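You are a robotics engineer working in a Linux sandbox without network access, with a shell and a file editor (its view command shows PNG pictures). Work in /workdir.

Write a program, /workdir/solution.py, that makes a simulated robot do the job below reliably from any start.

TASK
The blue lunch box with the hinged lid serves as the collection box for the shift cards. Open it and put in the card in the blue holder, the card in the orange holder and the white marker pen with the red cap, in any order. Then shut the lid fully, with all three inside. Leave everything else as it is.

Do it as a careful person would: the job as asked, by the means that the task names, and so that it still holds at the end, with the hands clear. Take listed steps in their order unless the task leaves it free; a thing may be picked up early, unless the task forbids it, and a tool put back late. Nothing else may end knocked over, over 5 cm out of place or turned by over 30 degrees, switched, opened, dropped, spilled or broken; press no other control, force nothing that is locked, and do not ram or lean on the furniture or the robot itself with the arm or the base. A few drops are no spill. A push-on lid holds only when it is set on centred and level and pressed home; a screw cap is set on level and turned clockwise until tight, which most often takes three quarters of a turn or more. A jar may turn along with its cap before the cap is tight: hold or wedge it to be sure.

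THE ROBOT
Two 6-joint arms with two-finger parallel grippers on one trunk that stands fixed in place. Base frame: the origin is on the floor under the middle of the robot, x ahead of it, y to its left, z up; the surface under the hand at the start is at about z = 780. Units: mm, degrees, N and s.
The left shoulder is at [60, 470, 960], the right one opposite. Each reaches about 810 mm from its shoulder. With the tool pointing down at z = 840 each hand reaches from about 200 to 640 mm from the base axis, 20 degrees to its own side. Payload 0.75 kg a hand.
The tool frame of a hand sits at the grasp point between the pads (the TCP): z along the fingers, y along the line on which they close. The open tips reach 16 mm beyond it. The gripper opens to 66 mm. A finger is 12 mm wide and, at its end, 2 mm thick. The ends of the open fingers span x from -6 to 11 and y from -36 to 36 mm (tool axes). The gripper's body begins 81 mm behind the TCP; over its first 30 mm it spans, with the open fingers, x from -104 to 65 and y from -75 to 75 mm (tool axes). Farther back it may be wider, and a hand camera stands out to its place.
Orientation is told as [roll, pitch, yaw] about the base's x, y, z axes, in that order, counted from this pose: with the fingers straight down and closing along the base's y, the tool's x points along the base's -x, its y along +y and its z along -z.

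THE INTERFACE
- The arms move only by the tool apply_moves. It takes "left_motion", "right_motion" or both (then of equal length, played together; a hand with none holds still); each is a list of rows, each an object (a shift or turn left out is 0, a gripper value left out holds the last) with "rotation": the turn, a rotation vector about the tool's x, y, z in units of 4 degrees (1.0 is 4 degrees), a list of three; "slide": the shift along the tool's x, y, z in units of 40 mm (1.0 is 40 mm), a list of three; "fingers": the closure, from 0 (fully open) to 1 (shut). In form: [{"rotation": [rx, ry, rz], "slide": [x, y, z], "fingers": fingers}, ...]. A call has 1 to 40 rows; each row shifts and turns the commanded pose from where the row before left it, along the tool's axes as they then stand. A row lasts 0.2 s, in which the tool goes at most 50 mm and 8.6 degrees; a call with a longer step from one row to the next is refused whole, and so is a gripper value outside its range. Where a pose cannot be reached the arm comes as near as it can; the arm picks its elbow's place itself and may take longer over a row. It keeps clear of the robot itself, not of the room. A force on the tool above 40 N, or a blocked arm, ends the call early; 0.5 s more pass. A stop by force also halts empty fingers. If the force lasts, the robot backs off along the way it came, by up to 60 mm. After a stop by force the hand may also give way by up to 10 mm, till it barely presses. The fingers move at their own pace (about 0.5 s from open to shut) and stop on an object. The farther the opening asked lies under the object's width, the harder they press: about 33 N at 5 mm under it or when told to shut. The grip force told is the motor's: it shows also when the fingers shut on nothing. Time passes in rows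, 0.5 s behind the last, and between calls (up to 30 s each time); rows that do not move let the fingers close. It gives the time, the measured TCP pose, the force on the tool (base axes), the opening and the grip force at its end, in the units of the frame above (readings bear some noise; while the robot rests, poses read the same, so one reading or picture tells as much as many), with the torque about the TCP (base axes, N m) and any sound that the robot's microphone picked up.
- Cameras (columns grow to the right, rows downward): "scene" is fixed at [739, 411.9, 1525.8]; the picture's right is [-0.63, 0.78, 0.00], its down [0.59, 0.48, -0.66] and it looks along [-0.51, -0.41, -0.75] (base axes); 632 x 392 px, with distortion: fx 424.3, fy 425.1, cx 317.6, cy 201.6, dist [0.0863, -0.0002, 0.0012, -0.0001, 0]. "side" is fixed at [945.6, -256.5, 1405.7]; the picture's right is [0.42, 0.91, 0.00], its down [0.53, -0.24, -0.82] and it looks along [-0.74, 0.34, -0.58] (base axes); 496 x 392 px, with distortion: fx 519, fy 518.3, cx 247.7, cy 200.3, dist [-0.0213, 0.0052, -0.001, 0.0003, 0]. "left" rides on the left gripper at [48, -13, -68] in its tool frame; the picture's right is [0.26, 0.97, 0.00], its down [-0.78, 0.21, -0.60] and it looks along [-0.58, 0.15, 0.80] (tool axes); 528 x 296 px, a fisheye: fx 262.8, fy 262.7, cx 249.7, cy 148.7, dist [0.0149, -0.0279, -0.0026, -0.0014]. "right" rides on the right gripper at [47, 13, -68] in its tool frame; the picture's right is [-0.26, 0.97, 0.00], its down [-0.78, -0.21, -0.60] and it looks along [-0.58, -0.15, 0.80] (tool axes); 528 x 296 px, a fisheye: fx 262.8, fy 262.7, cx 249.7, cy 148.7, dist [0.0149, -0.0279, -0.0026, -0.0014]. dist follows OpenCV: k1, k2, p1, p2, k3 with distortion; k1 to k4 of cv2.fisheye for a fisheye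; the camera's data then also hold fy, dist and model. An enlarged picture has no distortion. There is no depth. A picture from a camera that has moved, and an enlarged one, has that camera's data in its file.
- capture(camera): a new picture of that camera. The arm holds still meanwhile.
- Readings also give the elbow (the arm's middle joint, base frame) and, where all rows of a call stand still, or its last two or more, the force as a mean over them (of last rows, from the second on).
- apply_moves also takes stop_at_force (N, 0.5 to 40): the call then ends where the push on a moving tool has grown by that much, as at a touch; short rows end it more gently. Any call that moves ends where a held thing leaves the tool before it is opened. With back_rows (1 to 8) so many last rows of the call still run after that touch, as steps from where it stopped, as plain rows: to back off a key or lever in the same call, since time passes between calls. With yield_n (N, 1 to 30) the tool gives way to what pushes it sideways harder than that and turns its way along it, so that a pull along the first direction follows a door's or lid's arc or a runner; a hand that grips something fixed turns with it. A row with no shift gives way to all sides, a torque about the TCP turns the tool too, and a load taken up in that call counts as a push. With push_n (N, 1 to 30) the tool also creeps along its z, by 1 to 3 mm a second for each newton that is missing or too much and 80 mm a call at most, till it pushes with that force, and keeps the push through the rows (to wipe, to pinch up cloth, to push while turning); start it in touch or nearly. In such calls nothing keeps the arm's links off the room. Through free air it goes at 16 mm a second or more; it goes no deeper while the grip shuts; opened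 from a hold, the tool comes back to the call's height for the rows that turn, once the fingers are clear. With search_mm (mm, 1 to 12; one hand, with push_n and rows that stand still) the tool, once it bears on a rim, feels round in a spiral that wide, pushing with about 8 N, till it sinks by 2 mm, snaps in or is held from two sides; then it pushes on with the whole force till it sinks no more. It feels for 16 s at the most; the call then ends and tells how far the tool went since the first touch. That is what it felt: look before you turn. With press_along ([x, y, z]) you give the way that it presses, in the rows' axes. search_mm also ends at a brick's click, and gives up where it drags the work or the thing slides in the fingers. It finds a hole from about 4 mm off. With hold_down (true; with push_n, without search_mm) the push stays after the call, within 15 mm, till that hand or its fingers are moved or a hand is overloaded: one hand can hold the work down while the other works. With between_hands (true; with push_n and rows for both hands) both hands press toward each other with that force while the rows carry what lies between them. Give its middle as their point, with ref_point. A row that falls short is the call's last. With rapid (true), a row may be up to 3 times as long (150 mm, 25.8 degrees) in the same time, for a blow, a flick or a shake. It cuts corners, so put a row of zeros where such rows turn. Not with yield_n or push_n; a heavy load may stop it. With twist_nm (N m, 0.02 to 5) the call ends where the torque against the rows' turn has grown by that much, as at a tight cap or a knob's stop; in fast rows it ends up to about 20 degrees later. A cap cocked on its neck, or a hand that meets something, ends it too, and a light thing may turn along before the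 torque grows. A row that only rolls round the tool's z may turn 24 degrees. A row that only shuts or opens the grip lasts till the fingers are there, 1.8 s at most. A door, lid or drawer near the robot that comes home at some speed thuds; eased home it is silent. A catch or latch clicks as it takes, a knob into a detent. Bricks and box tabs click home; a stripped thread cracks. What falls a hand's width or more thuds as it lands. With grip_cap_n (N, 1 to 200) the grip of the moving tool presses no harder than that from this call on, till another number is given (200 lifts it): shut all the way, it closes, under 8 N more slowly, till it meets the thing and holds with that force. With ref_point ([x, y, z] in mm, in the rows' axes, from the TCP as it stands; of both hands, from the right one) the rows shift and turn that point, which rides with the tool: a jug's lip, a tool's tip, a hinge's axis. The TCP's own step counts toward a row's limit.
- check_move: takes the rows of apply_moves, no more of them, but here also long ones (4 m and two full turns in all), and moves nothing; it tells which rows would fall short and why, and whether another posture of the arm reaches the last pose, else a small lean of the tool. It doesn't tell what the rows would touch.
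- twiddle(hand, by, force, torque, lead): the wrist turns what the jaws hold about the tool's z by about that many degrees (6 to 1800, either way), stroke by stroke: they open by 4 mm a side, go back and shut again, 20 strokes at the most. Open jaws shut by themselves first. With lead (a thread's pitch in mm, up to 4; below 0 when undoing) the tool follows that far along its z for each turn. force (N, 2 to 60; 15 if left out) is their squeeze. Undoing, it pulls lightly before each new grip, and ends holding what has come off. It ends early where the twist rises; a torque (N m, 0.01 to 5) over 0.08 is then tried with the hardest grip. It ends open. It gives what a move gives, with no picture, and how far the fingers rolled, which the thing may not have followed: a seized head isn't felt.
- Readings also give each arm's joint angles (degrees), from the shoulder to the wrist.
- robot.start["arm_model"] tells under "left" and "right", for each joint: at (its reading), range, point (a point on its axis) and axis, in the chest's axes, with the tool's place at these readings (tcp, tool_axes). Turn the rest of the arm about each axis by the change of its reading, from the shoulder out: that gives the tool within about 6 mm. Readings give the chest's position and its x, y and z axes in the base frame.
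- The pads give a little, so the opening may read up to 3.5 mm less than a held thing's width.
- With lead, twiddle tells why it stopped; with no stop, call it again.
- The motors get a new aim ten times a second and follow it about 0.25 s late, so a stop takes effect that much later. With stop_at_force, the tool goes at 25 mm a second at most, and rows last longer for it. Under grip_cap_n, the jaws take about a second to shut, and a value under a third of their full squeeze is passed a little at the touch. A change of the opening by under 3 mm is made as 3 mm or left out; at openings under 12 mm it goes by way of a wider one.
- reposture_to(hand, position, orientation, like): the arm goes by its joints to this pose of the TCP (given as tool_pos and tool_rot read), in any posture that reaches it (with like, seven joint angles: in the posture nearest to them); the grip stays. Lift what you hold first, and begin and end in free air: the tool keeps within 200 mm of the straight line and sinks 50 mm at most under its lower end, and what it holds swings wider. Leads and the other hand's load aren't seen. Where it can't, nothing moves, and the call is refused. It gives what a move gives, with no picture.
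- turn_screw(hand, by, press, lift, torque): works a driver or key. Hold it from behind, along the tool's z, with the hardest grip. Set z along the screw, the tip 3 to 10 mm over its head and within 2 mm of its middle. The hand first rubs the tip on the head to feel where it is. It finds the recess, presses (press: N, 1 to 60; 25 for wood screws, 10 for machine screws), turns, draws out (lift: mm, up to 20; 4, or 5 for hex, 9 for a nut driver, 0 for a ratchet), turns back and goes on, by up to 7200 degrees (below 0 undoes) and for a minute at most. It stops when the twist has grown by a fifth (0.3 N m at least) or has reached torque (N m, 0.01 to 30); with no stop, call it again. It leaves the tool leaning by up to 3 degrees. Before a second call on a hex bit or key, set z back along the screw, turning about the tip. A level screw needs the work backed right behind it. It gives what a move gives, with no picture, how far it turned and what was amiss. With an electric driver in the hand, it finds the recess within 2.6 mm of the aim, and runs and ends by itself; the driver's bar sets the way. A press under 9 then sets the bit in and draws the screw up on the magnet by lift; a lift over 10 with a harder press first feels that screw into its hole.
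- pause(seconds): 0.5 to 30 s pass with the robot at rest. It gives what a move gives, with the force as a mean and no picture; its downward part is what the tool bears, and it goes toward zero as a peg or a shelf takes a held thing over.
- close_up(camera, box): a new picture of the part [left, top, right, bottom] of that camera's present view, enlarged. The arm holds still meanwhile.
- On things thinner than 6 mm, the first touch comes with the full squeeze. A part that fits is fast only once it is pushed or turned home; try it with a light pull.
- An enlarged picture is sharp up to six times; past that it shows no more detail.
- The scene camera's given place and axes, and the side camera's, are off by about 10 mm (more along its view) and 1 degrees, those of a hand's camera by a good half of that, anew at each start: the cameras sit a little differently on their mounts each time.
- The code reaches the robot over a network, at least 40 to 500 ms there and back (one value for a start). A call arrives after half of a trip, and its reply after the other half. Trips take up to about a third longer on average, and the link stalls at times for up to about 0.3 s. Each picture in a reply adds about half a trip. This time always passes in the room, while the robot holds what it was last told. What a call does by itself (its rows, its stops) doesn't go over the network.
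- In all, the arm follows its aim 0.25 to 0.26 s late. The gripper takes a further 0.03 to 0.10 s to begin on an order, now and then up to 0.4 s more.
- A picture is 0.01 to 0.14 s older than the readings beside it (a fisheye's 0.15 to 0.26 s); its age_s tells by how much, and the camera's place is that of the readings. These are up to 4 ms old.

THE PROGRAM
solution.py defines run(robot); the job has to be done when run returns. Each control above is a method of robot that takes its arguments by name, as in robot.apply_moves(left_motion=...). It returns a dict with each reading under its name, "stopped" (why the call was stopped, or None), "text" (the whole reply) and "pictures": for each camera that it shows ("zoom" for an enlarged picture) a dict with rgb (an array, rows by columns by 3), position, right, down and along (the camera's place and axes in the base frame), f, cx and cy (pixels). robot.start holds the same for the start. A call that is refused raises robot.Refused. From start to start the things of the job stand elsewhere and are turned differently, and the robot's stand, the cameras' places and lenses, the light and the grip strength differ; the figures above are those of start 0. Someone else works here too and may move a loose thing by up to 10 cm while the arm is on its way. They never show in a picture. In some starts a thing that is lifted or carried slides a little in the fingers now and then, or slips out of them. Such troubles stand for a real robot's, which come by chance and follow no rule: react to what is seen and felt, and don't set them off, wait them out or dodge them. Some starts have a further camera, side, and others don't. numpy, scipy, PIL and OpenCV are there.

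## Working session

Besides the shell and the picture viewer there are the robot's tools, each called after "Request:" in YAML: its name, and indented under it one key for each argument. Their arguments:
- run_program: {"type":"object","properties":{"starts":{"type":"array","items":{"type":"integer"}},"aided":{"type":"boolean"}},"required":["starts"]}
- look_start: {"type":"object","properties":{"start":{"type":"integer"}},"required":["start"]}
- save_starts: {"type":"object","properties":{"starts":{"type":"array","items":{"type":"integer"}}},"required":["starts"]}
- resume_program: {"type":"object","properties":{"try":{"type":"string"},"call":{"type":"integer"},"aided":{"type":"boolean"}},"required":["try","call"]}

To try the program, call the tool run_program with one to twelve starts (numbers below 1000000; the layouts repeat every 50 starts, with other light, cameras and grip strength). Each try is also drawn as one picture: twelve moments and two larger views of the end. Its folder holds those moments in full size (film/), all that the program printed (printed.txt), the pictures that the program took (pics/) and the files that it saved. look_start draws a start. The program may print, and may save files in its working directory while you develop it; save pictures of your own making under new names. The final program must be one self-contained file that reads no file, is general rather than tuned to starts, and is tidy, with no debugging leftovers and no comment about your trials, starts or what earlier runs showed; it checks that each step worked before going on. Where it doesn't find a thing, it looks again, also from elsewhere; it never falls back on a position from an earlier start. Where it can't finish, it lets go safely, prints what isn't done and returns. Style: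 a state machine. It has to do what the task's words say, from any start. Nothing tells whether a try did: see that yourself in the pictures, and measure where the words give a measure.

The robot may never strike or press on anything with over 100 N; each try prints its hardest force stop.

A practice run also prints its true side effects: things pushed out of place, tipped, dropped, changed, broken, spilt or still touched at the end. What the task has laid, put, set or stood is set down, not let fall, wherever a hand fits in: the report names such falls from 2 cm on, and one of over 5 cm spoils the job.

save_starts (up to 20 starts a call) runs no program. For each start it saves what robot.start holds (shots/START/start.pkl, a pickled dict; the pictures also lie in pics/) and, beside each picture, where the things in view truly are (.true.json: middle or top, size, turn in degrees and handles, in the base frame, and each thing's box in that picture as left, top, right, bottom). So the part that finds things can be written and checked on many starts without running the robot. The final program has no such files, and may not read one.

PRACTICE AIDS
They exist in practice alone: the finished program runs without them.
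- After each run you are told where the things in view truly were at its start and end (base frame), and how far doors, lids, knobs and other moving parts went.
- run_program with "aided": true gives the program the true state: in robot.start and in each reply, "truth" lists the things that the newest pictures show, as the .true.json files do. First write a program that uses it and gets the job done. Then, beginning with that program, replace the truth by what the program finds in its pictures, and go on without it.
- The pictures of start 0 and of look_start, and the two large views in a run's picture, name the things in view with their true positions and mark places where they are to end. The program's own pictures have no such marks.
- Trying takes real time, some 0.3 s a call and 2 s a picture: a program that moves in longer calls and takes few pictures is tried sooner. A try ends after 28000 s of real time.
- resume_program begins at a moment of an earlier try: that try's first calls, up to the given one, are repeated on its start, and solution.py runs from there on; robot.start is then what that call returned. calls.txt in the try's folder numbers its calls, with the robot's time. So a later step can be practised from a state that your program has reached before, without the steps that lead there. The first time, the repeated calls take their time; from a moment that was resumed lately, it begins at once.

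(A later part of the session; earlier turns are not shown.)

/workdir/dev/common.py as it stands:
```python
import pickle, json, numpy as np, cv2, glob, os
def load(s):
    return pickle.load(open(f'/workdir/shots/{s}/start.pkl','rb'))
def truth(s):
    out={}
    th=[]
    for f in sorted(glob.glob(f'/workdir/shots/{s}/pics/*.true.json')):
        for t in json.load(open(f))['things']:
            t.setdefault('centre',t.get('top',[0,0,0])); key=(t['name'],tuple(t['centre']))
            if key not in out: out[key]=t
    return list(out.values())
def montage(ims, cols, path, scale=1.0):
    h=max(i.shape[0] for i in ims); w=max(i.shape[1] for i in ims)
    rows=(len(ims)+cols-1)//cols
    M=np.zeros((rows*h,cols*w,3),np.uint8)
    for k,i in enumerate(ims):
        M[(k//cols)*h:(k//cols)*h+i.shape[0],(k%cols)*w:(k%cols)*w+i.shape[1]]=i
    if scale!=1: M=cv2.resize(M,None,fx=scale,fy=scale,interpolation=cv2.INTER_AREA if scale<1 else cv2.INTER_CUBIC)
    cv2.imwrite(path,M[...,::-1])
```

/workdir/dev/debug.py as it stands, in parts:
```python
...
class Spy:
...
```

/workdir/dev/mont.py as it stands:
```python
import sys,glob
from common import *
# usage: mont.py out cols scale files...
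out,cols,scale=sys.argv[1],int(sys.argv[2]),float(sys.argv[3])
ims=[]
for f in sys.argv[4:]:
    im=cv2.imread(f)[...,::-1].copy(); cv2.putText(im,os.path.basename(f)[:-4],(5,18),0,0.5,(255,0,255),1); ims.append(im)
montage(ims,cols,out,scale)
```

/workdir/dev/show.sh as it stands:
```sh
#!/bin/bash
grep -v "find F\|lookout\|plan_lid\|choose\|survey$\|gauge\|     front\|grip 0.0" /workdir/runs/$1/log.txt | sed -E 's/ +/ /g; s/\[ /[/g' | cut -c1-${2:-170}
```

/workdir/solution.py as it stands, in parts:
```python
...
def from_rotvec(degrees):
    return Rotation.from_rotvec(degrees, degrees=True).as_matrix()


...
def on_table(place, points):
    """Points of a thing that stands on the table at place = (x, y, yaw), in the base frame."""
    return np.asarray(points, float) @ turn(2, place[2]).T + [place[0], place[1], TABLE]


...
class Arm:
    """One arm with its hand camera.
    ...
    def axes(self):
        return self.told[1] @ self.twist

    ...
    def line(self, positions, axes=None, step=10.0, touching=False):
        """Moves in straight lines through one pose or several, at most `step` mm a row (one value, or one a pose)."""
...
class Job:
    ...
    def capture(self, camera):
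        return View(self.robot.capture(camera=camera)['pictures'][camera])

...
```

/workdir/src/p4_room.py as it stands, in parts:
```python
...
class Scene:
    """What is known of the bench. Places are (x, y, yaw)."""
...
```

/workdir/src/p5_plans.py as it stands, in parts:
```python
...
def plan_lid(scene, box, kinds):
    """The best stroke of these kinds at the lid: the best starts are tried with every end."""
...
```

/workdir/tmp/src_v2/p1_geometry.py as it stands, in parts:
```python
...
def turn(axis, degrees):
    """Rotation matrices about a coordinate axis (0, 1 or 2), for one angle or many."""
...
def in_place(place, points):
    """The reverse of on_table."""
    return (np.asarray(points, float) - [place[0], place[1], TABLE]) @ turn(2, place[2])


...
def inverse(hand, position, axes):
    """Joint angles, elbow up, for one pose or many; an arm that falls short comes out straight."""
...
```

```bash
cd /workdir; ls runs/022_start7 runs/022_start7/film; dev/show.sh 022_start7 150 | tail -130
```

```text
runs/022_start7:
calls.txt
dump.pkl
film
film.png
log.txt
pics
printed.txt
solution.py

runs/022_start7/film:
00_0s.png
01_27s.png
02_80s.png
03_114s.png
04_140s.png
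05_193s.png
06_239s.png
07_302s.png
08_370s.png
09_426s.png
10_517s.png
11_539s.png
[0 0s] find_box
 find H shut 150 (sc 0.53 sup 0.93, ([392.4, 14.7, -2.3]), err, ([-2.6, 4.7, 177.7]), x, ([-0.3, 2.8, -1.7]))
 = shut -0.0 box [390.2 19.1 180.5] [-4.8 9.1 0.5] home [390.2 19.1 0.5] front 0.67 {} []
 = shut -0.0 box [390.4 19.1 180.6] [-4.6 9.1 0.6] home [390.2 19.1 0.5] front 0.67 {'b': [248.0, 153.0, 160.0], 'o': [387.0, -165.0, 144.0], 'p': [27
[16 58s] open_lid
 sight box (sup 0.96, err, ([-15.5, 13.5, 0.6]), dev, ([0.5, 0.7, 0.6, 0.3, 0.4, 1.2])) twist [2.5 2.3 -1.3] lift -0.2
 line right off [1.5 0.2 1. ] F [-13.6, -22.4, -3.9] w 0.0
 line right off [-0.4 0.2 0.2] F [12.8, 21.7, 0.6] w 0.0
 played box reached [1.5 0.2 1. ] lid 105.0 box [406. 10.7 179.4]
 = open 105.0 box [402.5 19.2 179.4] [-3.5 8.5 -0. ] home [390.2 19.1 0.5] front 0.82 {'b': [248.0, 153.0, 160.0], 'o': [387.0, -165.0, 144.0], 'p': [
[30 120s] aim
 sight box (sup 0.74, err, ([-2.1, -2.5, -0. ]), dev, ([1.9, 1.6, 0.5, 0.9, 0.7, 3.2])) twist [0.9 0.5 0.8] lift -0.1
[34 141s] pick blue card left 0.1 [0. 0. 0.] True
 find H blue card 35 (sc 0.64 sup 0.93, ([248.1, 146.6, 159.2]), err, ([-2.9, -1.4, 0.2]), x, ([0.9, 0.9, -0.1]))
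 sight blue card twist [1.4 -0.6 0.8] lift -0.2
 find H blue card 35 (sc 0.65 sup 0.91, ([248.2, 145.8, 159.3]), err, ([-2.8, -2.2, 0.3]), x, ([-0.1, 0.8, -1. ]))
 sight blue card twist [1. -1.3 0.8] lift -1.2
 line left off [0. -0.3 4.2] F [0.4, 0.5, 17.6] w 66.0
 line left off [0. -0.6 2.5] F [1.0, 0.3, 12.9] w 65.6
 touched: lift -0.4
 grip 0 52.8
 line left off [0.4 0.2 -1.4] F [-1.3, 0.7, -10.0] w 52.8
[46 174s] stow blue card left 0.0 [0. 0. 0.] True
 transport 1.8 of 1.3 len 119 spin 20
 GATE moved False true-believed [3.3 1.2 0.2] underside 55.0 pick lift -0.4 box lift -0.1 box off [-2.1 -2.5 -0. ]
 line left off [0.2 -0.3 -0.8] F [-5.5, 7.5, 6.4] w 52.8
 line left off [1. -0.7 1.4] F [-0.7, 0.5, -8.2] w 65.8
 inside 0.73 [396.5 31.2 172.5] [-2.5 -0.8 -7.5]
 = open 105.0 box [402.4 19.3 179.3] [-3.6 8.6 -0.2] home [390.2 19.1 0.5] front 0.82 {'o': [387.0, -165.0, 144.0], 'p': [244.0, 29.0, 290.0]} ['blue 
[60 230s] aim
 sight box None twist [2.5 2.3 -1.3] lift -0.2
 GATE moved False
[66 251s] pick orange card right 0.1 [10. 0. 0.] True
 find H orange card 35 (sc 0.73 sup 0.90, ([393. , -164.7, 144.1]), err, ([5. , 9.3, 0.1]), x, ([1. , 3.6, -0.1]))
 sight orange card twist [1.3 -1.2 -1.6] lift -0.3
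 find H orange card 35 (sc 0.76 sup 0.99, ([386.3, -165.5, 144.4]), err, ([-1.7, 8.5, 0.4]), x, ([-0.6, 3.3, 0.4]))
 sight orange card twist [-1.1 -3.5 -2.1] lift 0.0
 line right off [-1.2 0.1 5. ] F [-7.7, -6.3, 15.8] w 64.7
 line right off [-1. 0. 2.5] F [-3.5, 1.4, 13.9] w 64.7
 touched: lift 0.0
 grip 0 52.8
 line right off [1.5 -0.4 0.1] F [-1.0, -1.7, -10.8] w 52.8
[78 276s] stow orange card right 0.1 [10. 0. 0.] True
 transport 1.4 of 1.3 len 21 spin 20
 GATE moved False true-believed [0.7 -7.4 0.7] underside 55.0 pick lift 0.0 box lift -0.2 box off [-3.6 8.6 -0.2]
 line right off [-0.5 -0.4 -0.9] F [4.3, 5.3, 5.6] w 52.8
 line right off [0.3 1.4 0.2] F [-1.5, -2.9, -8.8] w 65.8
 inside 0.60 [411.4 -22.7 165. ] [9.4 11.3 1. ]
 = open 105.0 box [402.5 19.2 179.3] [-3.5 8.5 -0.1] home [390.2 19.1 0.5] front 0.82 {'p': [244.0, 29.0, 290.0]} ['blue card', 'orange card']
[92 316s] aim
 sight box (sup 0.67, err, ([-5.6, 7.2, -0.1]), dev, ([2.4, 0.6, 0.2, 0.4, 1.3, 2.5])) twist [1.3 -1.7 -1. ] lift -1.0
[96 329s] pick pen right 0.2 [15. 0. 0.] True
 find H pen 35 (sc 0.64 sup 0.99, ([246.7, 26.9, 288.7]), err, ([1.7, 2.9, -1.3]), x, ([-1.2, -1. , -0. ]))
 sight pen twist [0.8 -3.2 -1.2] lift -1.0
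 find H pen 35 (sc 0.62 sup 0.83, ([246.2, 25.7, 287.3]), err, ([1.2, 1.7, -2.7]), x, ([-1.8, -0.1, 1.3]))
 sight pen twist [1.2 -5. -1. ] lift 0.3
 line right off [2.1 -0.5 3.1] F [3.4, 2.7, 12.3] w 34.3
 line right off [2.4 0. 8. ] F [-8.1, -21.3, 13.7] w 34.3
 line right off [2.1 0. 0.9] F [-4.3, -13.6, 4.6] w 34.8
 touched: lift 2.4
 grip 0 15.4
 line right off [-0.9 0.2 -1.6] F [-0.9, -1.7, -9.1] w 15.4
[110 356s] stow pen right 0.2 [15. 0. 0.] True
 transport 1.0 of 0.9 len 57 spin -18
 GATE moved False true-believed [2.5 -2.3 1.7] underside 56.0 pick lift 2.4 box lift -1.0 box off [-5.6 7.2 -0.1]
 line right off [1.5 -1.6 0.5] F [3.5, 5.4, 5.4] w 15.4
 line right off [1.4 0. 1.8] F [-1.8, -1.7, -9.0] w 32.3
 inside 0.78 [387.5 13.2 270. ] [-0.5 -0.8 0. ]
 = open 105.0 box [401.8 19.2 179.4] [-4.2 8.5 -0. ] home [390.2 19.1 0.5] front 0.82 {} ['blue card', 'orange card', 'pen']
[125 388s] shut_lid
 sight box (sup 0.73, err, ([2.1, 2. , -0. ]), dev, ([0.7, 0.5, 0.2, 0.2, 0.4, 0.8])) twist [-1.6 1.7 1.8] lift 0.6
 line left off [0.9 0.5 1.5] F [0.3, 3.9, 7.0] w 66.0
 line left off [1. 0.2 0.5] F [8.6, -13.7, -4.0] w 66.0
 played box reached [0.9 0.5 1.5] lid 80.9 box [241.9 -95.3 -142.3]
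 = shut 105.0 box [345.6 8.3 218.3] [99.7 100.6 0.7] home [390.2 19.1 0.5] front 0.82 {} ['blue card', 'orange card', 'pen']
[138 434s] press_lid
 sight box None twist [1.3 -1.7 -1. ] lift -1.0
 EXC Setback('the box is not where it was')
[141 443s] recover
 = shut 105.0 box [346.2 9.4 219. ] [100.3 101.8 1.4] home [390.2 19.1 0.5] front 0.82 {} ['blue card', 'orange card', 'pen']
[146 457s] press_lid
 sight box None twist [1.3 -1.7 -1. ] lift -1.0
 EXC Setback('the box is not where it was')
[149 465s] recover
 = shut 105.0 box [345.4 8.4 218.4] [99.4 100.7 0.7] home [390.2 19.1 0.5] front 0.82 {} ['blue card', 'orange card', 'pen']
[154 478s] press_lid
 sight box (sup 0.47, err, ([118.1, 75.1, 0.7]), dev, ([1.7, 1.2, 0.5, 0.8, 1. , 2.6])) twist [5.7 0.7 4.9] lift -5.2
 line right off [1.1 1.8 1.1] F [2.6, 2.6, 5.5] w 0.0
 line right off [-1.5 0.5 -1. ] F [-1.0, -0.7, -10.0] w 0.0
 played box reached [1.1 1.8 1.1] lid 105.0 box [245.9 -92.3 -142.3]
 = shut 105.0 box [346.7 9.2 218.6] [100.8 101.5 1. ] home [390.2 19.1 0.5] front 0.82 {} ['blue card', 'orange card', 'pen']
[168 509s] drag box left 0.1 
 sight box None twist [-1.6 1.7 1.8] lift 0.6
 EXC Setback('the box is not where it was')
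[172 518s] recover
 = shut 105.0 box [346. 8.3 218.3] [100.1 100.6 0.6] home [390.2 19.1 0.5] front 0.82 {} ['blue card', 'orange card', 'pen']
[177 531s] drag box left 0.1 
 sight box (sup 0.47, err, ([119.1, 81.5, 0.6]), dev, ([2.6, 2.1, 0.6, 1.1, 1.2, 2.2])) twist [-0.9 0.3 -1. ] lift 1.6
 line left off [-2.3 -2.2 0.7] F [2.8, -2.7, 5.0] w 0.0
 line left off [-0.4 -0.1 0.5] F [2.0, -3.7, 4.9] w 0.0
 line left off [1.2 -0.2 1.6] F [2.8, -1.2, 4.4] w 0.0
 line left off [-1.8 -1.5 0.8] F [3.6, -2.6, 5.0] w 0.0
 touched: lift 14.0
 line left off [-2. -1.1 1. ] F [-15.6, 15.2, 0.6] w 0.0
 line left off [-0.5 1.5 0.6] F [-1.3, 0.6, -8.6] w 0.0
 played box reached [-2. -1.1 1. ] lid 105.0 box [269.5 -58.4 -151.9]
 = shut 105.0 box [381.7 21.8 210.4] [112.2 80.1 2.3] home [390.2 19.1 0.5] front 0.82 {} ['blue card', 'orange card', 'pen']
[194 566s] finish
```

View /workdir/runs/022_start7/film.png

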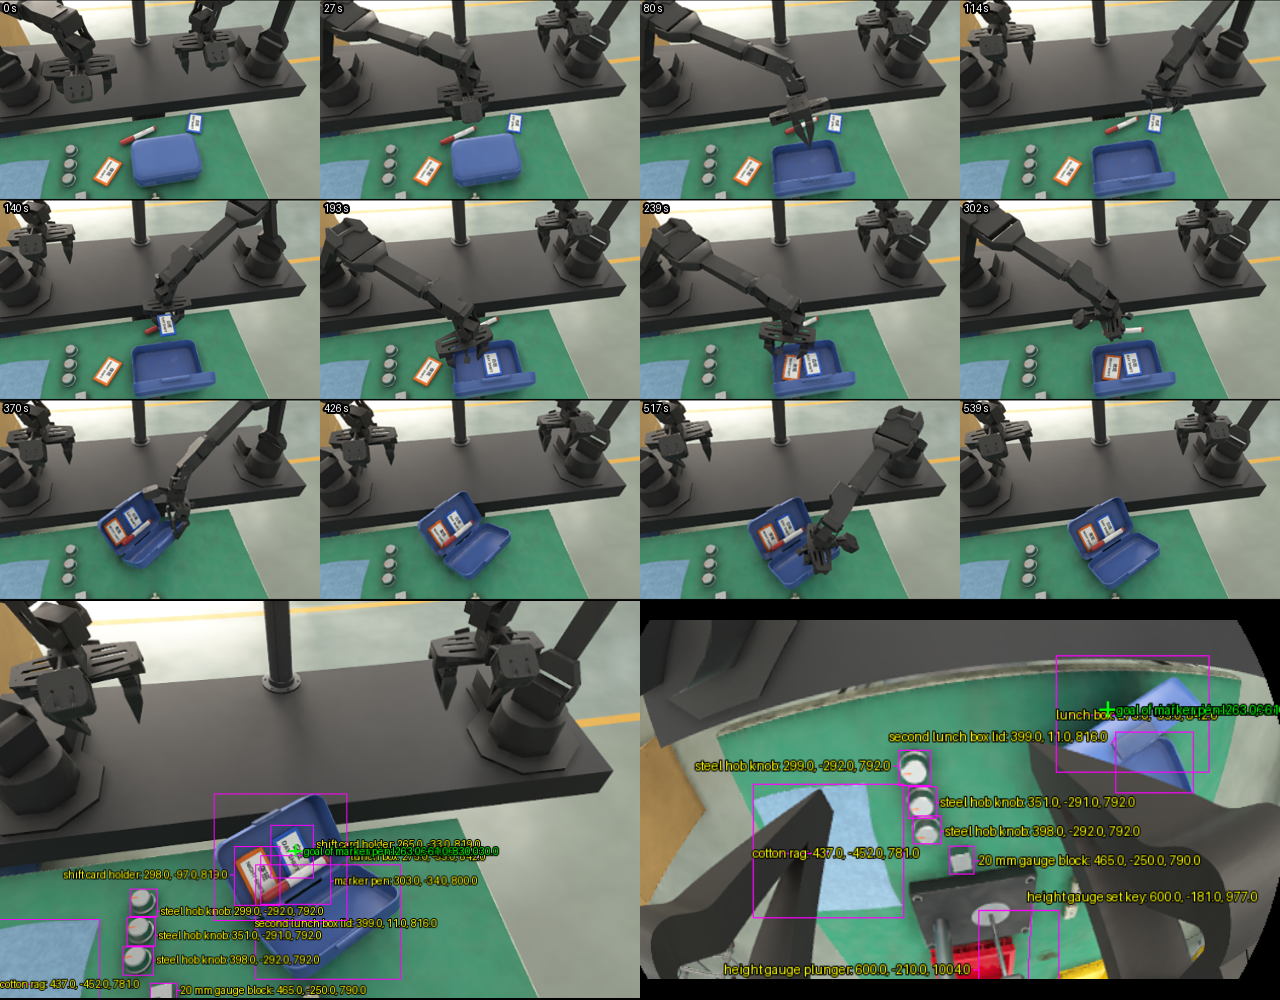

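```bash
cd /workdir; sed -n 122,140p runs/022_start7/calls.txt | cut -c1-220; ls runs/022_start7/pics | head -80 | tr '\n' ' '; cat src/p1_geometry.py
```

```text
122 326.7 s apply_moves
123 329.3 s apply_moves
124 329.6 s capture
125 330.1 s capture
126 340.3 s apply_moves
127 341.6 s pause
128 341.9 s capture
129 350.4 s apply_moves
130 352.8 s apply_moves
131 354.1 s apply_moves
132 355.3 s apply_moves
133 364.1 s apply_moves
134 367.3 s apply_moves
135 370.0 s apply_moves
136 378.0 s apply_moves
137 378.3 s capture
138 378.8 s capture
139 388.6 s apply_moves
140 390.0 s pause
000_left.json 000_left.png 000_right.json 000_right.png 000_scene.json 000_scene.png 000_side.json 000_side.png 007_scene.json 007_scene.png 008_side.json 008_side.png 009_zoom.json 009_zoom.png 010_zoom.json 010_zoom.png 015_right.json 015_right.png 019_scene.json 019_scene.png 020_side.json 020_side.png 024_right.json 024_right.png 038_scene.json 038_scene.png 039_side.json 039_side.png 044_left.json 044_left.png 048_left.json 048_left.png 052_left.json 052_left.png 063_scene.json 063_scene.png 064_side.json 064_side.png 072_left.json 072_left.png 076_scene.json 076_scene.png 077_side.json 077_side.png 082_right.json 082_right.png 083_scene.json 083_scene.png 084_side.json 084_side.png 087_right.json 087_right.png 091_right.json 091_right.png 101_scene.json 101_scene.png 102_side.json 102_side.png 109_right.json 109_right.png 113_scene.json 113_scene.png 114_side.json 114_side.png 119_right.json 119_right.png 122_right.json 122_right.png 125_right.json 125_right.png 138_scene.json 138_scene.png 139_side.json 139_side.png 146_right.json 146_right.png 150_scene.json 150_scene.png 151_side.json 151_side.png """Put both shift cards and the marker pen into the lunch box, then shut it.

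The fixed cameras give the layout, a planner picks arm and hand poses that are in reach
and clear of the room, and the hand cameras give the last millimetres before each contact.
Units are mm and degrees; poses are (position, rotation matrix) in the base frame.
"""
import copy
import itertools
from collections import Counter, namedtuple

import cv2
import numpy as np
from scipy.spatial import cKDTree
from scipy.spatial.transform import Rotation

TABLE = 780.0
X, Y, Z = np.eye(3)
HANDS = ('left', 'right')
SIDE = {'left': 1, 'right': -1}
DOWN = np.diag([-1.0, 1.0, -1.0])


# ---------------------------------------------------------------- geometry

def turn(axis, degrees):
    """Rotation matrices about a coordinate axis (0, 1 or 2), for one angle or many."""
    angle = np.radians(np.asarray(degrees, float))
    i, j = (axis + 1) % 3, (axis + 2) % 3
    matrix = np.zeros(angle.shape + (3, 3))
    matrix[..., axis, axis] = 1
    matrix[..., i, i] = matrix[..., j, j] = np.cos(angle)
    matrix[..., j, i] = np.sin(angle)
    matrix[..., i, j] = -np.sin(angle)
    return matrix


def from_rotvec(degrees):
    return Rotation.from_rotvec(degrees, degrees=True).as_matrix()


def to_rotvec(matrix):
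    return Rotation.from_matrix(matrix).as_rotvec(degrees=True)


def wrap(degrees, period=360.0):
    return (degrees + period / 2) % period - period / 2


def norm(vectors):
    return np.linalg.norm(vectors, axis=-1)


def unit(vectors):
    return vectors / norm(vectors)[..., None]


def steps_to(start, end, count):
    """count evenly spaced values after start, the last of them being end."""
    return np.linspace(start, end, max(int(np.ceil(count)), 1) + 1)[1:]


def on_table(place, points):
    """Points of a thing that stands on the table at place = (x, y, yaw), in the base frame."""
    return np.asarray(points, float) @ turn(2, place[2]).T + [place[0], place[1], TABLE]


def in_place(place, points):
    """The reverse of on_table."""
    return (np.asarray(points, float) - [place[0], place[1], TABLE]) @ turn(2, place[2])


def cuboid(xs, ys, zs):
    return np.array(list(itertools.product(xs, ys, zs)), float)


def rounded_ring(half_x, half_y, radius, z):
    angles = np.radians([quarter * 90 + step for quarter in range(4) for step in range(0, 91, 15)])
    corners = np.repeat([[1, 1], [-1, 1], [-1, -1], [1, -1]], 7, axis=0) * [half_x - radius, half_y - radius]
    xy = corners + radius * np.column_stack([np.cos(angles), np.sin(angles)])
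    return np.column_stack([xy, np.full(len(xy), z)])


def rod(axis, ends, radius, centre):
    """A cylinder along a coordinate axis; centre holds the two other coordinates."""
    angles = np.radians(np.arange(0, 360, 22.5))
    disc = np.asarray(centre) + radius * np.column_stack([np.cos(angles), np.sin(angles)])
    return np.vstack([np.insert(disc, axis, end, axis=1) for end in ends])


# ---------------------------------------------------------------- arm kinematics

UPPER_ARM, FOREARM, HAND = np.hypot(300.0, 60.0), 300.0, 199.8
ELBOW_BEND = np.degrees(np.arctan2(60.0, 300.0))
JOINT_LOW = np.array([-170, -100, 20, -170, -100, -170.0])
JOINT_HIGH = np.array([170, 68, 170, 170, 122, 170.0])


def shoulder(hand):
    return np.array([60.0, 470.0 * SIDE[hand], 960.0])


def forward(hand, joints):
    """TCP position, tool axes, elbow and wrist for one set of six joint angles or many."""
    q, side = np.moveaxis(np.asarray(joints, float), -1, 0), SIDE[hand]
    waist = turn(2, -side * q[0])
    elbow = shoulder(hand) + UPPER_ARM * (waist @ turn(1, q[1] + ELBOW_BEND))[..., 2]
    forearm = waist @ turn(1, q[1] + q[2])
    wrist = elbow + FOREARM * forearm[..., 2]
    axes = forearm @ turn(2, -side * q[3]) @ turn(1, q[4]) @ turn(2, -side * q[5])
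    return wrist + HAND * axes[..., 2], axes, elbow, wrist


def inverse(hand, position, axes):
    """Joint angles, elbow up, for one pose or many; an arm that falls short comes out straight."""
    side = SIDE[hand]
    wrist = position - HAND * axes[..., 2] - shoulder(hand)
    x, y, z = np.moveaxis(wrist, -1, 0)
    cosine = (norm(wrist) ** 2 - UPPER_ARM ** 2 - FOREARM ** 2) / (2 * UPPER_ARM * FOREARM)
    bend = np.arccos(np.clip(cosine, -1, 1))
    lean = np.arctan2(np.hypot(x, y), z) - np.arctan2(FOREARM * np.sin(bend), UPPER_ARM + FOREARM * np.cos(bend))
    heading, lean, bend = np.degrees([np.arctan2(y, x), lean, bend])
    rest = np.swapaxes(turn(2, heading) @ turn(1, lean + bend), -1, -2) @ axes
    roll = np.degrees(np.arctan2(rest[..., 1, 2], rest[..., 0, 2]))
    pitch = np.degrees(np.arccos(np.clip(rest[..., 2, 2], -1, 1)))
    spin = np.degrees(np.arctan2(rest[..., 2, 1], -rest[..., 2, 0]))
    return np.stack([-side * heading, lean - ELBOW_BEND, bend + ELBOW_BEND, -side * roll, pitch, -side * spin], -1)
```

```bash
cd /workdir; cat dev/lib.py dev/t_plan.py | head -90; sed -n 1,110p src/p3_shapes.py; grep -n "plan_lid" runs/022_start7/log.txt
```

```text
import sys,glob; sys.path.insert(0,'/workdir/dev')
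from common import *
from lay import layout
for f in sorted(glob.glob('/workdir/src/p*.py')): exec(compile(open(f).read(),f,'exec'),globals())
def draw(view,pts,col=(255,0,255),im=None,k=2):
    if im is None: im=cv2.resize(view.rgb,None,fx=k,fy=k,interpolation=cv2.INTER_CUBIC)
    px=view.project(pts) if pts.shape[-1]==3 else pts
    for u in px:
        if np.isfinite(u).all(): cv2.circle(im,tuple(((u+.5)*k*8-4).astype(int).tolist()),8,col,-1,shift=3)
    return im
def label(im,t):
    im=np.ascontiguousarray(im); cv2.putText(im,str(t),(3,14),0,0.5,(0,0,0),3); cv2.putText(im,str(t),(3,14),0,0.5,(255,255,0),1); return im
def classes(v):
    m=v.maps; o=np.zeros(v.rgb.shape,np.float32)
    for n,c in dict(table=(0,140,0),blue=(0,60,255),orange=(255,150,0),red=(255,0,0),white=(255,255,255),dark=(90,0,90)).items(): o+=m[n][...,None]*c
    return o.clip(0,255).astype(np.uint8)
def aligned(s,c):
    S=load(s); L=layout(s); v=View(S['pictures'][c])
    sc,pl=search(v,SHUT_BOX,L['box'],60,[L['box'][2]]); F=Fit(v,SHUT_BOX,pl,v.position,0.7,12); e=F.place-L['box']
    v.axes=F.tilt@v.axes; v.position=v.position+F.lift*Z
    Rz=turn(2,-e[2]); v.axes=Rz@v.axes; v.position=Rz@(v.position-[*F.place[:2],0])+[*L['box'][:2],0]
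    return v
def wire(im,v,P,k=2,col=(255,0,255)):
    for i in range(8):
        for b in(1,2,4):
            if not i&b:
                px=v.project(np.linspace(P[i],P[i+b],10)); px=px[np.isfinite(px[:,0])]
                if len(px)>1: cv2.polylines(im,[((px+.5)*k).astype(np.int32)],False,col,1)
def rpy(r): return Rotation.from_euler('xyz',r,degrees=True).as_matrix()@DOWN
def handview(S,h,pic=None):
    v=View(pic or S['pictures'][h]); p=np.array(S[h+'_tool_pos']); R=rpy(S[h+'_tool_rot'])
    v.position=R.T@(v.position-p); v.axes=R.T@v.axes; q=calibrate_mount(v); v.hide(finger_parts(66))
    v.position=p+R@v.position; v.axes=R@v.axes; return v,p,R,q
from lib import *
import time
np.set_printoptions(precision=0,suppress=True)
def scene_of(s):
    L=layout(s); S=load(s); sc=Scene(); sc.box=L['box']; sc.gauge=np.array([*(L['gauge'] if L['gauge'] is not None else (600,-10)),0])
    sc.loose={n:L[k] for n,k in zip(ITEMS,('blue','orange','pen'))}; sc.ground=[]
    for c in('scene','side'):
        v=View(S['pictures'][c]); F=find(v,SHUT_BOX,L['box'],60,[L['box'][2]]); v.move(F.tilt,v.pivot,F.lift*Z)
        v.move(turn(2,L['box'][2]-F.place[2]),F.place*[1,1,0],(L['box']-F.place)*[1,1,0]); sc.ground.append(v)
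    for h in HANDS:
        v,p,R,q=handview(S,h); v.pivot=p; v.doubt=(2.5,4); F=find(v,SHUT_BOX,L['box'],80,[L['box'][2]])
        if F and F.support>.4:
            v.move(F.tilt,v.pivot,F.lift*Z); v.move(turn(2,L['box'][2]-F.place[2]),F.place*[1,1,0],(L['box']-F.place)*[1,1,0]); sc.ground.append(v)
    sc.map_bench(sc.ground)
    return sc
if __name__=='__main__':
  for s in (map(int,sys.argv[1:]) if sys.argv[1:] else range(40)):
    sc=scene_of(s); t=time.time(); b=plan_berth(sc); ld=sc.loading(b); o=plan_lid(sc,b,(Opening,Hooking))
    line=f'{s:2d} {(b-sc.box)[:2]} open {o.cost:.1f}{str(o.hand)[0]}{o.width}'
    c=plan_lid(sc,b,(Shutting,)); line+=f' shut {c.cost:.1f}{c.hand[0]}'
    if norm(b-sc.box)>1: line+=' drag %.1f'%plan_fingertips(sc,'box',BOX_TOP*Z,b-sc.box,8,0).cost
    for n in ITEMS:
        f=plan_fetch(ld,n); line+=f' | {n[0]} {f.cost:.1f}{f.hand[0]}'
        if f.cost>EASY:
            r=plan_relay(sc,ld,n); line+=f' R {r.cost:.1f}{str(r.hand)[0]}'
            if min(r.cost,f.cost)>1.5 and n!='pen': d=plan_card_drag(sc,ld,n); line+=f' D {d.cost:.1f} {(d.positions[3]-d.positions[2])[:2] if d.hand else 0}'
    print(line,f'{time.time()-t:.0f}s',flush=True)


# ---------------------------------------------------------------- shapes and finding them

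class Shape:
    """What a thing looks like, in its own frame (origin on the table under its middle).

    patches: (colour, convex part), painted in order, for the coarse search.
    contours: (convex parts, contrast map, inner colour, outer colour), for the edge fit.
    """

    def __init__(self, patches, contours, level, period):
        self.patches, self.contours, self.level, self.period = patches, contours, level, period

    def parts(self, place):
        return [on_table(place, part) for _, part in self.patches]


def card_shape(colour, contrast, face_up=True):
    holder, label = cuboid((-43, 43), (-27, 27), (0.4, 5.6)), cuboid((-36, 36), (-20, 20), (6,))
    patches, contours = [(colour, holder)], [([holder], contrast, colour, 'table')]
    if face_up:
        patches.append(('white', label))
        contours.append(([label], 'whiteness', 'white', colour))
    return Shape(patches, contours, 5, 180)


def pen_shape():
    barrel, cap = rod(0, (-67.5, 21), 8.2, (0, 8.6)), rod(0, (21, 66.5), 9, (0, 9))
    return Shape([('white', barrel), ('red', cap)], [([barrel, cap], 'paleness', 'pen', 'table')], 9, 360)


# The box's own x axis points to the side with the lip.
HINGE = np.array([-71.0, 0.0, 44.0])
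LID_OPEN = 105.0
LIP, LIP_RADIUS = np.array([71.5, 0.0, 51.0]), 3.5
BOX_FLOOR, BOX_RIM, BOX_TOP = 4.0, 43.0, 67.0


def with_lid(points, angle):
    """Points on the shut lid, after it has swung up by this angle."""
    return (np.asarray(points, float) - HINGE) @ turn(1, -angle).T + HINGE


def box_shape(lid_angle):
    body = np.vstack([rounded_ring(63, 99, 23, 0), rounded_ring(69, 105, 25, BOX_RIM)])
    lid = np.vstack([rounded_ring(69, 105, 25, 44), rounded_ring(66.5, 102.5, 24, 63.5), rounded_ring(60, 96, 22, BOX_TOP)])
    lip = rod(1, (-33, 33), LIP_RADIUS, LIP[::2])
    parts = [body, with_lid(lid, lid_angle), with_lid(lip, lid_angle)]
    return Shape([('blue', part) for part in parts], [(parts, 'blueness', 'blue', 'not blue')], 35, 360 if lid_angle else 180)


ITEMS = {'blue card': card_shape('blue', 'blueness'), 'orange card': card_shape('orange', 'redness'), 'pen': pen_shape()}
BACKS = {'blue card': card_shape('blue', 'blueness', False), 'orange card': card_shape('orange', 'redness', False)}
BACKS_IN_BOX = {**BACKS, 'blue card': card_shape('vivid blue', 'blueness', False)}
SHUT_BOX, OPEN_BOX = box_shape(0), box_shape(LID_OPEN)
SIZE = {'blue card': (86, 54, 6), 'orange card': (86, 54, 6), 'pen': (135, 18, 18), 'box': (142, 210, BOX_TOP)}
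HALF = {name: np.array(size[:2]) / 2 for name, size in SIZE.items()}


def plane_grid(centre, radius, cell, level):
    steps = np.arange(-(radius // cell), radius // cell + 1) * cell
    x, y = np.meshgrid(centre[0] + steps, centre[1] + steps)
    return np.dstack([x, y, np.full(x.shape, TABLE + level)])


def search(view, shape, centre, radius, yaws=None, surround='table', cell=3.0):
    """The score (0 to 1) and place of the best match of a shape within a radius of a point."""
    yaws = np.arange(0, shape.period, 7.5) if yaws is None else yaws
    outlines = [[view.cast(part, TABLE + shape.level)[:, :2] - centre[:2] for part in shape.parts([*centre[:2], yaw])]
                for yaw in yaws]
    half = int(min(max(np.abs(np.vstack(outline)).max() for outline in outlines), 330) / cell) + 7
    grid = plane_grid(centre, radius + half * cell, cell, shape.level)
    pixels = view.project(grid)
    known = sample(view.seen * (1 - view.maps['dark']), pixels)
    colours = list(dict.fromkeys(colour for colour, _ in shape.patches))
    evidence = [sample(view.maps[colour], pixels) * known + 0.3 * (1 - known) for colour in colours]
    if len(colours) > 1:
        evidence[0] = cv2.dilate(evidence[0], np.ones((2, 2)))
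    around = sample(view.maps[surround], pixels) * known + 0.6 * (1 - known)
    within = norm(grid[half:-half, half:-half, :2] - centre[:2]) <= radius
    best = (0.0, np.array([*centre[:2], yaws[0]]))
    for yaw, outline in zip(yaws, outlines):
        template = np.zeros((2 * half + 1, 2 * half + 1), np.uint8)
        for (colour, _), corners in zip(shape.patches, outline):
            hull = cv2.convexHull(np.round(16 * (corners / cell + half)).astype(np.int32))
            cv2.fillConvexPoly(template, hull, colours.index(colour) + 1, shift=4)
        distance = cv2.distanceTransform((template == 0).astype(np.uint8), cv2.DIST_L2, 3) * cell
        masks = [template == index + 1 for index in range(len(colours))] + [(distance > 2) & (distance < 13)]
        score = within.astype(np.float32)
        for image, mask in zip(evidence + [around], masks):
            score *= cv2.matchTemplate(image, np.float32(mask / max(mask.sum(), 1)), cv2.TM_CCORR)
        row, column = np.unravel_index(score.argmax(), score.shape)
        if score[row, column] > best[0]:
            best = (float(score[row, column]), np.array([*grid[row + half, column + half, :2], yaw]))
    return best


class Fit:
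    """A shape fitted to its edges in a view, together with the view's own error in height and tilt.

    The camera truly stands `lift` higher than told and is turned by `tilt` about its pivot.
    `support` is the share of the visible outline that lies on an edge in the picture.
    """

    def __init__(self, view, shape, place, slack=14.0, doubt=(40, 40, 20)):
        self.view, self.guess = copy.copy(view), np.array(place, float)
        spread = np.array([*doubt, view.doubt[0], view.doubt[0], view.doubt[1]])
        per_mm = view.focal[0] / norm(on_table(place, [0, 0, shape.level]) - view.position)
        reach = max(slack * per_mm, 5)
25:     plan_lid Opening right 0.2 0.0
26:     plan_lid Shutting left 0.4 66.0
28:     plan_lid Opening right 0.2 0.0
145:     plan_lid Shutting left 0.4 66.0
```

```bash
cd /workdir; python3 dev/mont.py tmp/m.png 2 1.3 runs/022_start7/pics/150_scene.png runs/022_start7/pics/151_side.png runs/022_start7/pics/154_left.png runs/022_start7/film/08_370s.png 2>&1 | tail -3; ls runs/022_start7/pics | sed -n 80,130p | tr '\n' ' '
```

```text
151_side.png 154_left.json 154_left.png 165_scene.json 165_scene.png 166_side.json 166_side.png 169_right.json 169_right.png 174_scene.json 174_scene.png 175_side.json 175_side.png 178_right.json 178_right.png 183_scene.json 183_scene.png 184_side.json 184_side.png 187_right.json 187_right.png 198_scene.json 198_scene.png 199_side.json 199_side.png 203_left.json 203_left.png 208_scene.json 208_scene.png 209_side.json 209_side.png 212_left.json 212_left.png 226_scene.json 226_scene.png 227_side.json 227_side.png 
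```

```bash
cd /workdir; cat > dev/t_shut.py <<'E'
from lib import *
np.set_printoptions(precision=1,suppress=True,linewidth=200)
sc=Scene(); sc.box=np.array([401.8,19.2,179.4]); sc.gauge=np.array([600,-210,0.]); sc.lid_open=True
st=plan_lid(sc,sc.box,(Shutting,)); print(st.cost,st.hand)
for p,a in zip(st.positions,st.axes):
    tips=[in_place(sc.box,p+a@np.array([4.2,33*s,16])) for s in(1,-1)]
    R=turn(2,-sc.box[2])@a
    print(in_place(sc.box,p),'z',R[:,2].round(2)*10,'y',R[:,1].round(2)*10,'tips',*tips, inverse(st.hand,p,a).round())
E
cd dev; python3 t_shut.py
```

```text
0.413708084673084 left
[-83.5 -35.2 184.9] z [-5.   1.7 -8.5] y [-8.6  0.1  5. ] tips [-120.3  -36.1  187.4] [-63.3 -37.  154. ] [ 49.  31.  69. -19.  54. -37.]
[-119.   -24.2  134.1] z [-5.   1.7 -8.5] y [-8.6  0.1  5. ] tips [-155.8  -25.1  136.6] [-98.9 -26.1 103.2] [ 47.  41.  62. -18.  50. -39.]
[-103.1  -24.3  141.2] z [-5.   1.7 -8.5] y [-8.6  0.1  5. ] tips [-140.   -25.2  143.6] [-83.  -26.2 110.3] [ 49.  38.  65. -19.  50. -37.]
[-82.5 -24.5 148.1] z [-5.   1.7 -8.5] y [-8.6  0.1  5. ] tips [-119.3  -25.4  150.6] [-62.3 -26.3 117.3] [ 50.  34.  70. -20.  49. -34.]
[-61.  -24.7 151.8] z [-5.   1.7 -8.5] y [-8.6  0.1  5. ] tips [-97.8 -25.6 154.2] [-40.8 -26.5 120.9] [ 52.  31.  75. -22.  49. -31.]
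[-39.2 -24.9 152. ] z [-5.   1.7 -8.5] y [-8.6  0.1  5. ] tips [-76.  -25.8 154.4] [-19.1 -26.7 121.1] [ 54.  29.  79. -24.  48. -28.]
[-20.  -25.2 149.3] z [-5.   1.7 -8.5] y [-8.6  0.1  5. ] tips [-56.8 -26.  151.8] [  0.1 -27.  118.4] [ 56.  27.  83. -25.  47. -25.]
[-15.8 -26.9 166.9] z [-5.   1.7 -8.5] y [-8.6  0.1  5. ] tips [-52.6 -27.8 169.3] [  4.3 -28.8 136. ] [ 56.  25.  83. -24.  49. -26.]
[  5.4 -27.3 150. ] z [-5.   1.7 -8.5] y [-8.6  0.1  5. ] tips [-31.4 -28.2 152.4] [ 25.6 -29.1 119.1] [ 58.  24.  88. -27.  46. -21.]
[ 23.4 -27.8 130.4] z [-5.   1.7 -8.5] y [-8.6  0.1  5. ] tips [-13.5 -28.7 132.8] [ 43.5 -29.6  99.5] [ 60.  24.  92. -30.  43. -16.]
[ 36.8 -28.3 108.1] z [-5.   1.7 -8.5] y [-8.6  0.1  5. ] tips [ -0.  -29.2 110.6] [ 56.9 -30.2  77.2] [ 62.  24.  96. -33.  40. -10.]
[ 44.7 -28.7  83.3] z [-5.   1.7 -8.5] y [-8.6  0.1  5. ] tips [  7.9 -29.6  85.7] [ 64.8 -30.5  52.4] [ 63.  26.  98. -36.  37.  -6.]
[ 78.4 -35.  103.6] z [-5.   1.7 -8.5] y [-8.6  0.1  5. ] tips [ 41.6 -35.9 106. ] [ 98.6 -36.9  72.7] [ 66.  21. 102. -37.  40.  -2.]
```

View /workdir/tmp/m.png

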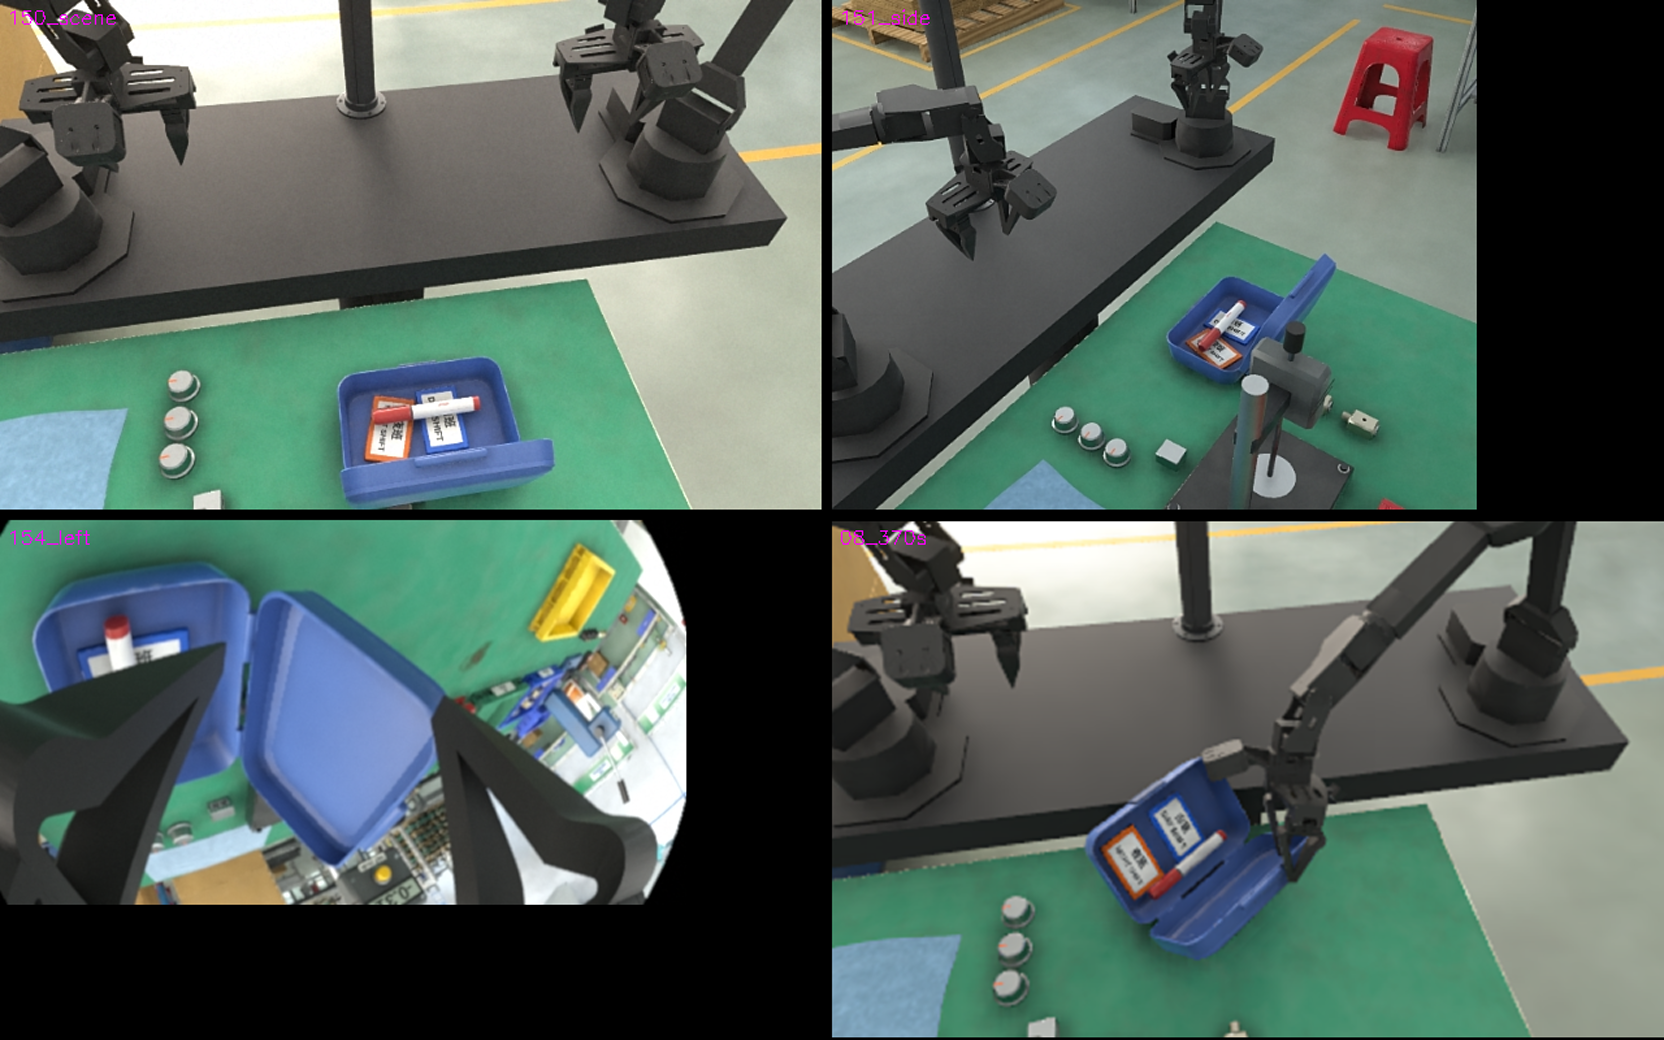

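```bash
cd /workdir; cat dev/exp_hold.py | head -30; cat > dev/exp_shut.py <<'E'

def run(robot):
    r = Spy(robot)
    st0 = robot.start
    pic = r.capture(camera='left')
    r.start = dict(st0, pictures={'left': pic['pictures']['left']})
    arm = Arm(r, 'left'); arm.twist = from_rotvec([-1.6, 1.7, 1.8]); arm.lift = 0.6
    r.capture(camera='side'); r.capture(camera='scene')
    sc = Scene(); sc.box = np.array([401.8, 19.2, 179.4]); sc.gauge = np.array([600, -210, 0.]); sc.lid_open = True
    st = plan_lid(sc, sc.box, (Shutting,))
    place = np.array([408.1, 12.7, 179.4])
    positions = on_table(place, in_place(st.place, st.positions))
    print('at', in_place(place, arm.position), 'goal', in_place(place, positions[1]), TR)
    for k in range(2, 10):
        arm.line(positions[k], st.axes[k], step=5, touching=True)
        r.capture(camera='side'); r.capture(camera='left')
        print(k, arm.position - positions[k], arm.reply['left_wrist_force'], TR.get('lid'), TR.get('box'))
E
cat src/p*.py dev/debug.py dev/exp_shut.py > solution.py
```

```text
def run(robot):
    j = Job(Spy(robot)); j.find_box(); j.survey(); j.berth = j.scene.box
    name = 'blue card'; arm = j.arms['left']; ims = []
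    spot = j.scene.loose[name].copy()
    for rep in range(7):
        try:
            j.plan = Fetch(0, name, 'left', j.scene.loose[name], np.zeros(3), None)
            position, axes = grip_pose(name, j.plan.place, 0, j.plan.grip)
            for hs in ((90,), (45,)):
                j.sight_item(arm, name, position, axes, hs)
                j.plan = j.plan._replace(place=j.scene.loose[name])
                position, axes = grip_pose(name, j.plan.place, 0, j.plan.grip)
            arm.line(position + 40 * Z, axes); arm.settle(position + 16 * Z, axes); arm.touch_down(position, axes, 2.5)
            arm.grip(0); arm.load = (item_points(name, j.scene.loose[name])[0] - position) @ axes
            def snap(tag):
                r = j.robot.capture(camera='left'); im = r['pictures']['left']['rgb']
                cs = [t for t in r.get('truth', []) if t['name'] == 'shift card holder']
                t = min(cs, key=lambda t: norm(np.array(t['centre']) - arm.told[0])) if cs else None
                if rep == 0 and tag == 'grip': log(t)
                log('   ', rep, tag, 't', arm.reply['time_s'], 'w', arm.width, 'f', arm.reply['left_finger_force'], None if t is None else (np.array(t['centre']) - arm.told[0]) @ arm.told[1], t and t.get('size'))
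                cv2.imwrite('h_%d_%s.png' % (rep, tag), im[..., ::-1])
            snap('grip')
            for k, d in enumerate([(0, 0, 8), (0, 0, 22), (0, -25, 25), (30, 0, 25), (0, 0, 25), (0, -25, 25), (30, 0, 25), (0, 0, 25)]):
                arm.line(position + d, axes, step=6, touching=True); snap(str(k))
            j.lay(arm, j.plan.place, 0)
        except Setback as e:
            log('   SETBACK', e); snap('lost'); arm.load = None
            arm.line(arm.position + 40 * Z, touching=True); arm.grip(66)
            j.survey()
```

Request:
resume_program:
  try: "022_start7"
  call: 132
  aided: true

```text
start 7: the program ran to its end; ended at 384 s after 28 calls; force stops 0; side effects: lunch box lid is still touched; picture: runs/023_start7/film.png
truly, at the start (base frame, mm): second lunch box lid middle [392.0, 10.0, 847.0], turned to -0.0 degrees (shut 0.0, open 105.0); shift card holder middle [251.0, 148.0, 783.0], turned -21.0 degrees; shift card holder middle [388.0, -174.0, 783.0], turned -36.0 degrees; marker pen middle [274.0, -65.0, 789.0], turned -70.0 degrees; height gauge plunger middle [600.0, -210.0, 1004.0], slid to -0.0 (shut 0.0, open 60.0); height gauge set key middle [600.0, -181.0, 977.0], slid to -0.0 (shut 0.0, open 5.0); steel hob knob middle [299.0, -292.0, 792.0], turned 176.0 degrees; steel hob knob middle [351.0, -291.0, 792.0], turned -180.0 degrees; steel hob knob middle [398.0, -292.0, 792.0], turned -177.0 degrees; lunch box middle [395.0, 10.0, 801.0], turned -90.0 degrees; 20 mm gauge block middle [465.0, -250.0, 790.0], turned -176.0 degrees; drilled valve casting middle [512.0, -38.0, 792.0], turned 180.0 degrees; drilled valve casting middle [587.0, -39.0, 792.0], turned 180.0 degrees; cotton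 rag middle [437.0, -452.0, 781.0], its own corners [[571.0, -364.0, 781.0], [314.0, -359.0, 782.0], [307.0, -531.0, 781.0], [563.0, -536.0, 781.0]], 100% lying open
truly, at the end (base frame, mm): second lunch box lid middle [413.0, 5.0, 887.0], turned to 37.0 degrees (shut 0.0, open 105.0); shift card holder middle [389.0, 27.0, 787.0], turned -1.0 degrees; shift card holder middle [382.0, -39.0, 787.0], turned -16.0 degrees; lunch box middle [387.0, 6.0, 801.0], turned -91.0 degrees; drilled valve casting middle [512.0, -38.0, 792.0], turned 180.0 degrees; drilled valve casting middle [587.0, -39.0, 792.0], turned 180.0 degrees; steel hob knob middle [299.0, -292.0, 792.0], turned 176.0 degrees; height gauge set key middle [600.0, -181.0, 977.0], slid to -0.0 (shut 0.0, open 5.0); drilled valve casting middle [662.0, -41.0, 792.0], turned 180.0 degrees; 20 mm gauge block middle [465.0, -250.0, 790.0], turned -176.0 degrees; steel hob knob middle [351.0, -291.0, 792.0], turned -180.0 degrees; height gauge plunger middle [600.0, -210.0, 1004.0], slid to -0.0 (shut 0.0, open 60.0); steel hob knob middle [398.0, -292.0, 792.0], turned -177.0 degrees; cotton rag middle [437.0, -452.0, 781.0], its own corners [[571.0, -364.0, 781.0], [314.0, -359.0, 782.0], [307.0, -531.0, 781.0], [563.0, -536.0, 781.0]], 100% lying open
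truly, parts that move: second lunch box lid turns from 0 (shut) to 105 (open) degrees: -0 at the start, -0 to 105 on the way, 37 at the end; height gauge plunger slides from 0 (shut) to 60 (open) mm: -0 at the start, -0 to -0 on the way, -0 at the end; height gauge set key slides from 0 (shut) to 5 (open) mm: -0 at the start, -0 to -0 on the way, -0 at the end
at [-120.7  -24.8  137.1] goal [-119.   -24.2  134.1] {'box': array([399. ,   5.7, 179.4]), 'lid': 105.0, 'pen': array([443.,  11., -91.,  17.]), 'gauge': array([ 600., -210.,    0.]), 'cards': [array([393.,  27.,  -1.,  25.]), array([387., -40., -16.,  27.])]}
2 [-0.6  1.   0.1] [18.0, -19.7, -0.9] 105.0 [387.    6.4 178.9]
3 [ 0.2 -1.1  2.7] [12.3, -13.3, -2.8] 104.8 [387.    6.4 178.9]
4 [1.  0.5 3.7] [14.4, -17.9, 0.2] 94.7 [387.    6.4 178.9]
5 [0.1 0.  6.6] [10.0, -12.2, 0.3] 84.4 [387.    6.4 178.9]
6 [-0.8  0.9  1.6] [11.9, -16.1, -1.5] 74.7 [387.    6.4 178.9]
7 [ 1.6 -1.3  3.6] [1.3, 0.1, -8.6] 74.6 [387.    6.4 178.9]
8 [ 0.1  0.2 -0.3] [10.6, -16.0, -0.7] 47.3 [387.    6.4 178.9]
9 [0.6 0.5 0.9] [9.3, -14.1, -2.5] 37.0 [387.    6.4 178.9]
```

```bash
cd /workdir; ls runs/023_start7/pics | tr '\n' ' '; f=$(ls runs/023_start7/pics/*.png | grep -v "/000" | tail -19 | head -6); python3 dev/mont.py tmp/m.png 3 1.1 $f
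```

```text
163_left.json 163_left.png 164_side.json 164_side.png 165_scene.json 165_scene.png 168_side.json 168_side.png 169_left.json 169_left.png 171_side.json 171_side.png 172_left.json 172_left.png 174_side.json 174_side.png 175_left.json 175_left.png 177_side.json 177_side.png 178_left.json 178_left.png 180_side.json 180_side.png 181_left.json 181_left.png 184_side.json 184_side.png 185_left.json 185_left.png 187_side.json 187_side.png 188_left.json 188_left.png 190_side.json 190_side.png 191_left.json 191_left.png 
```

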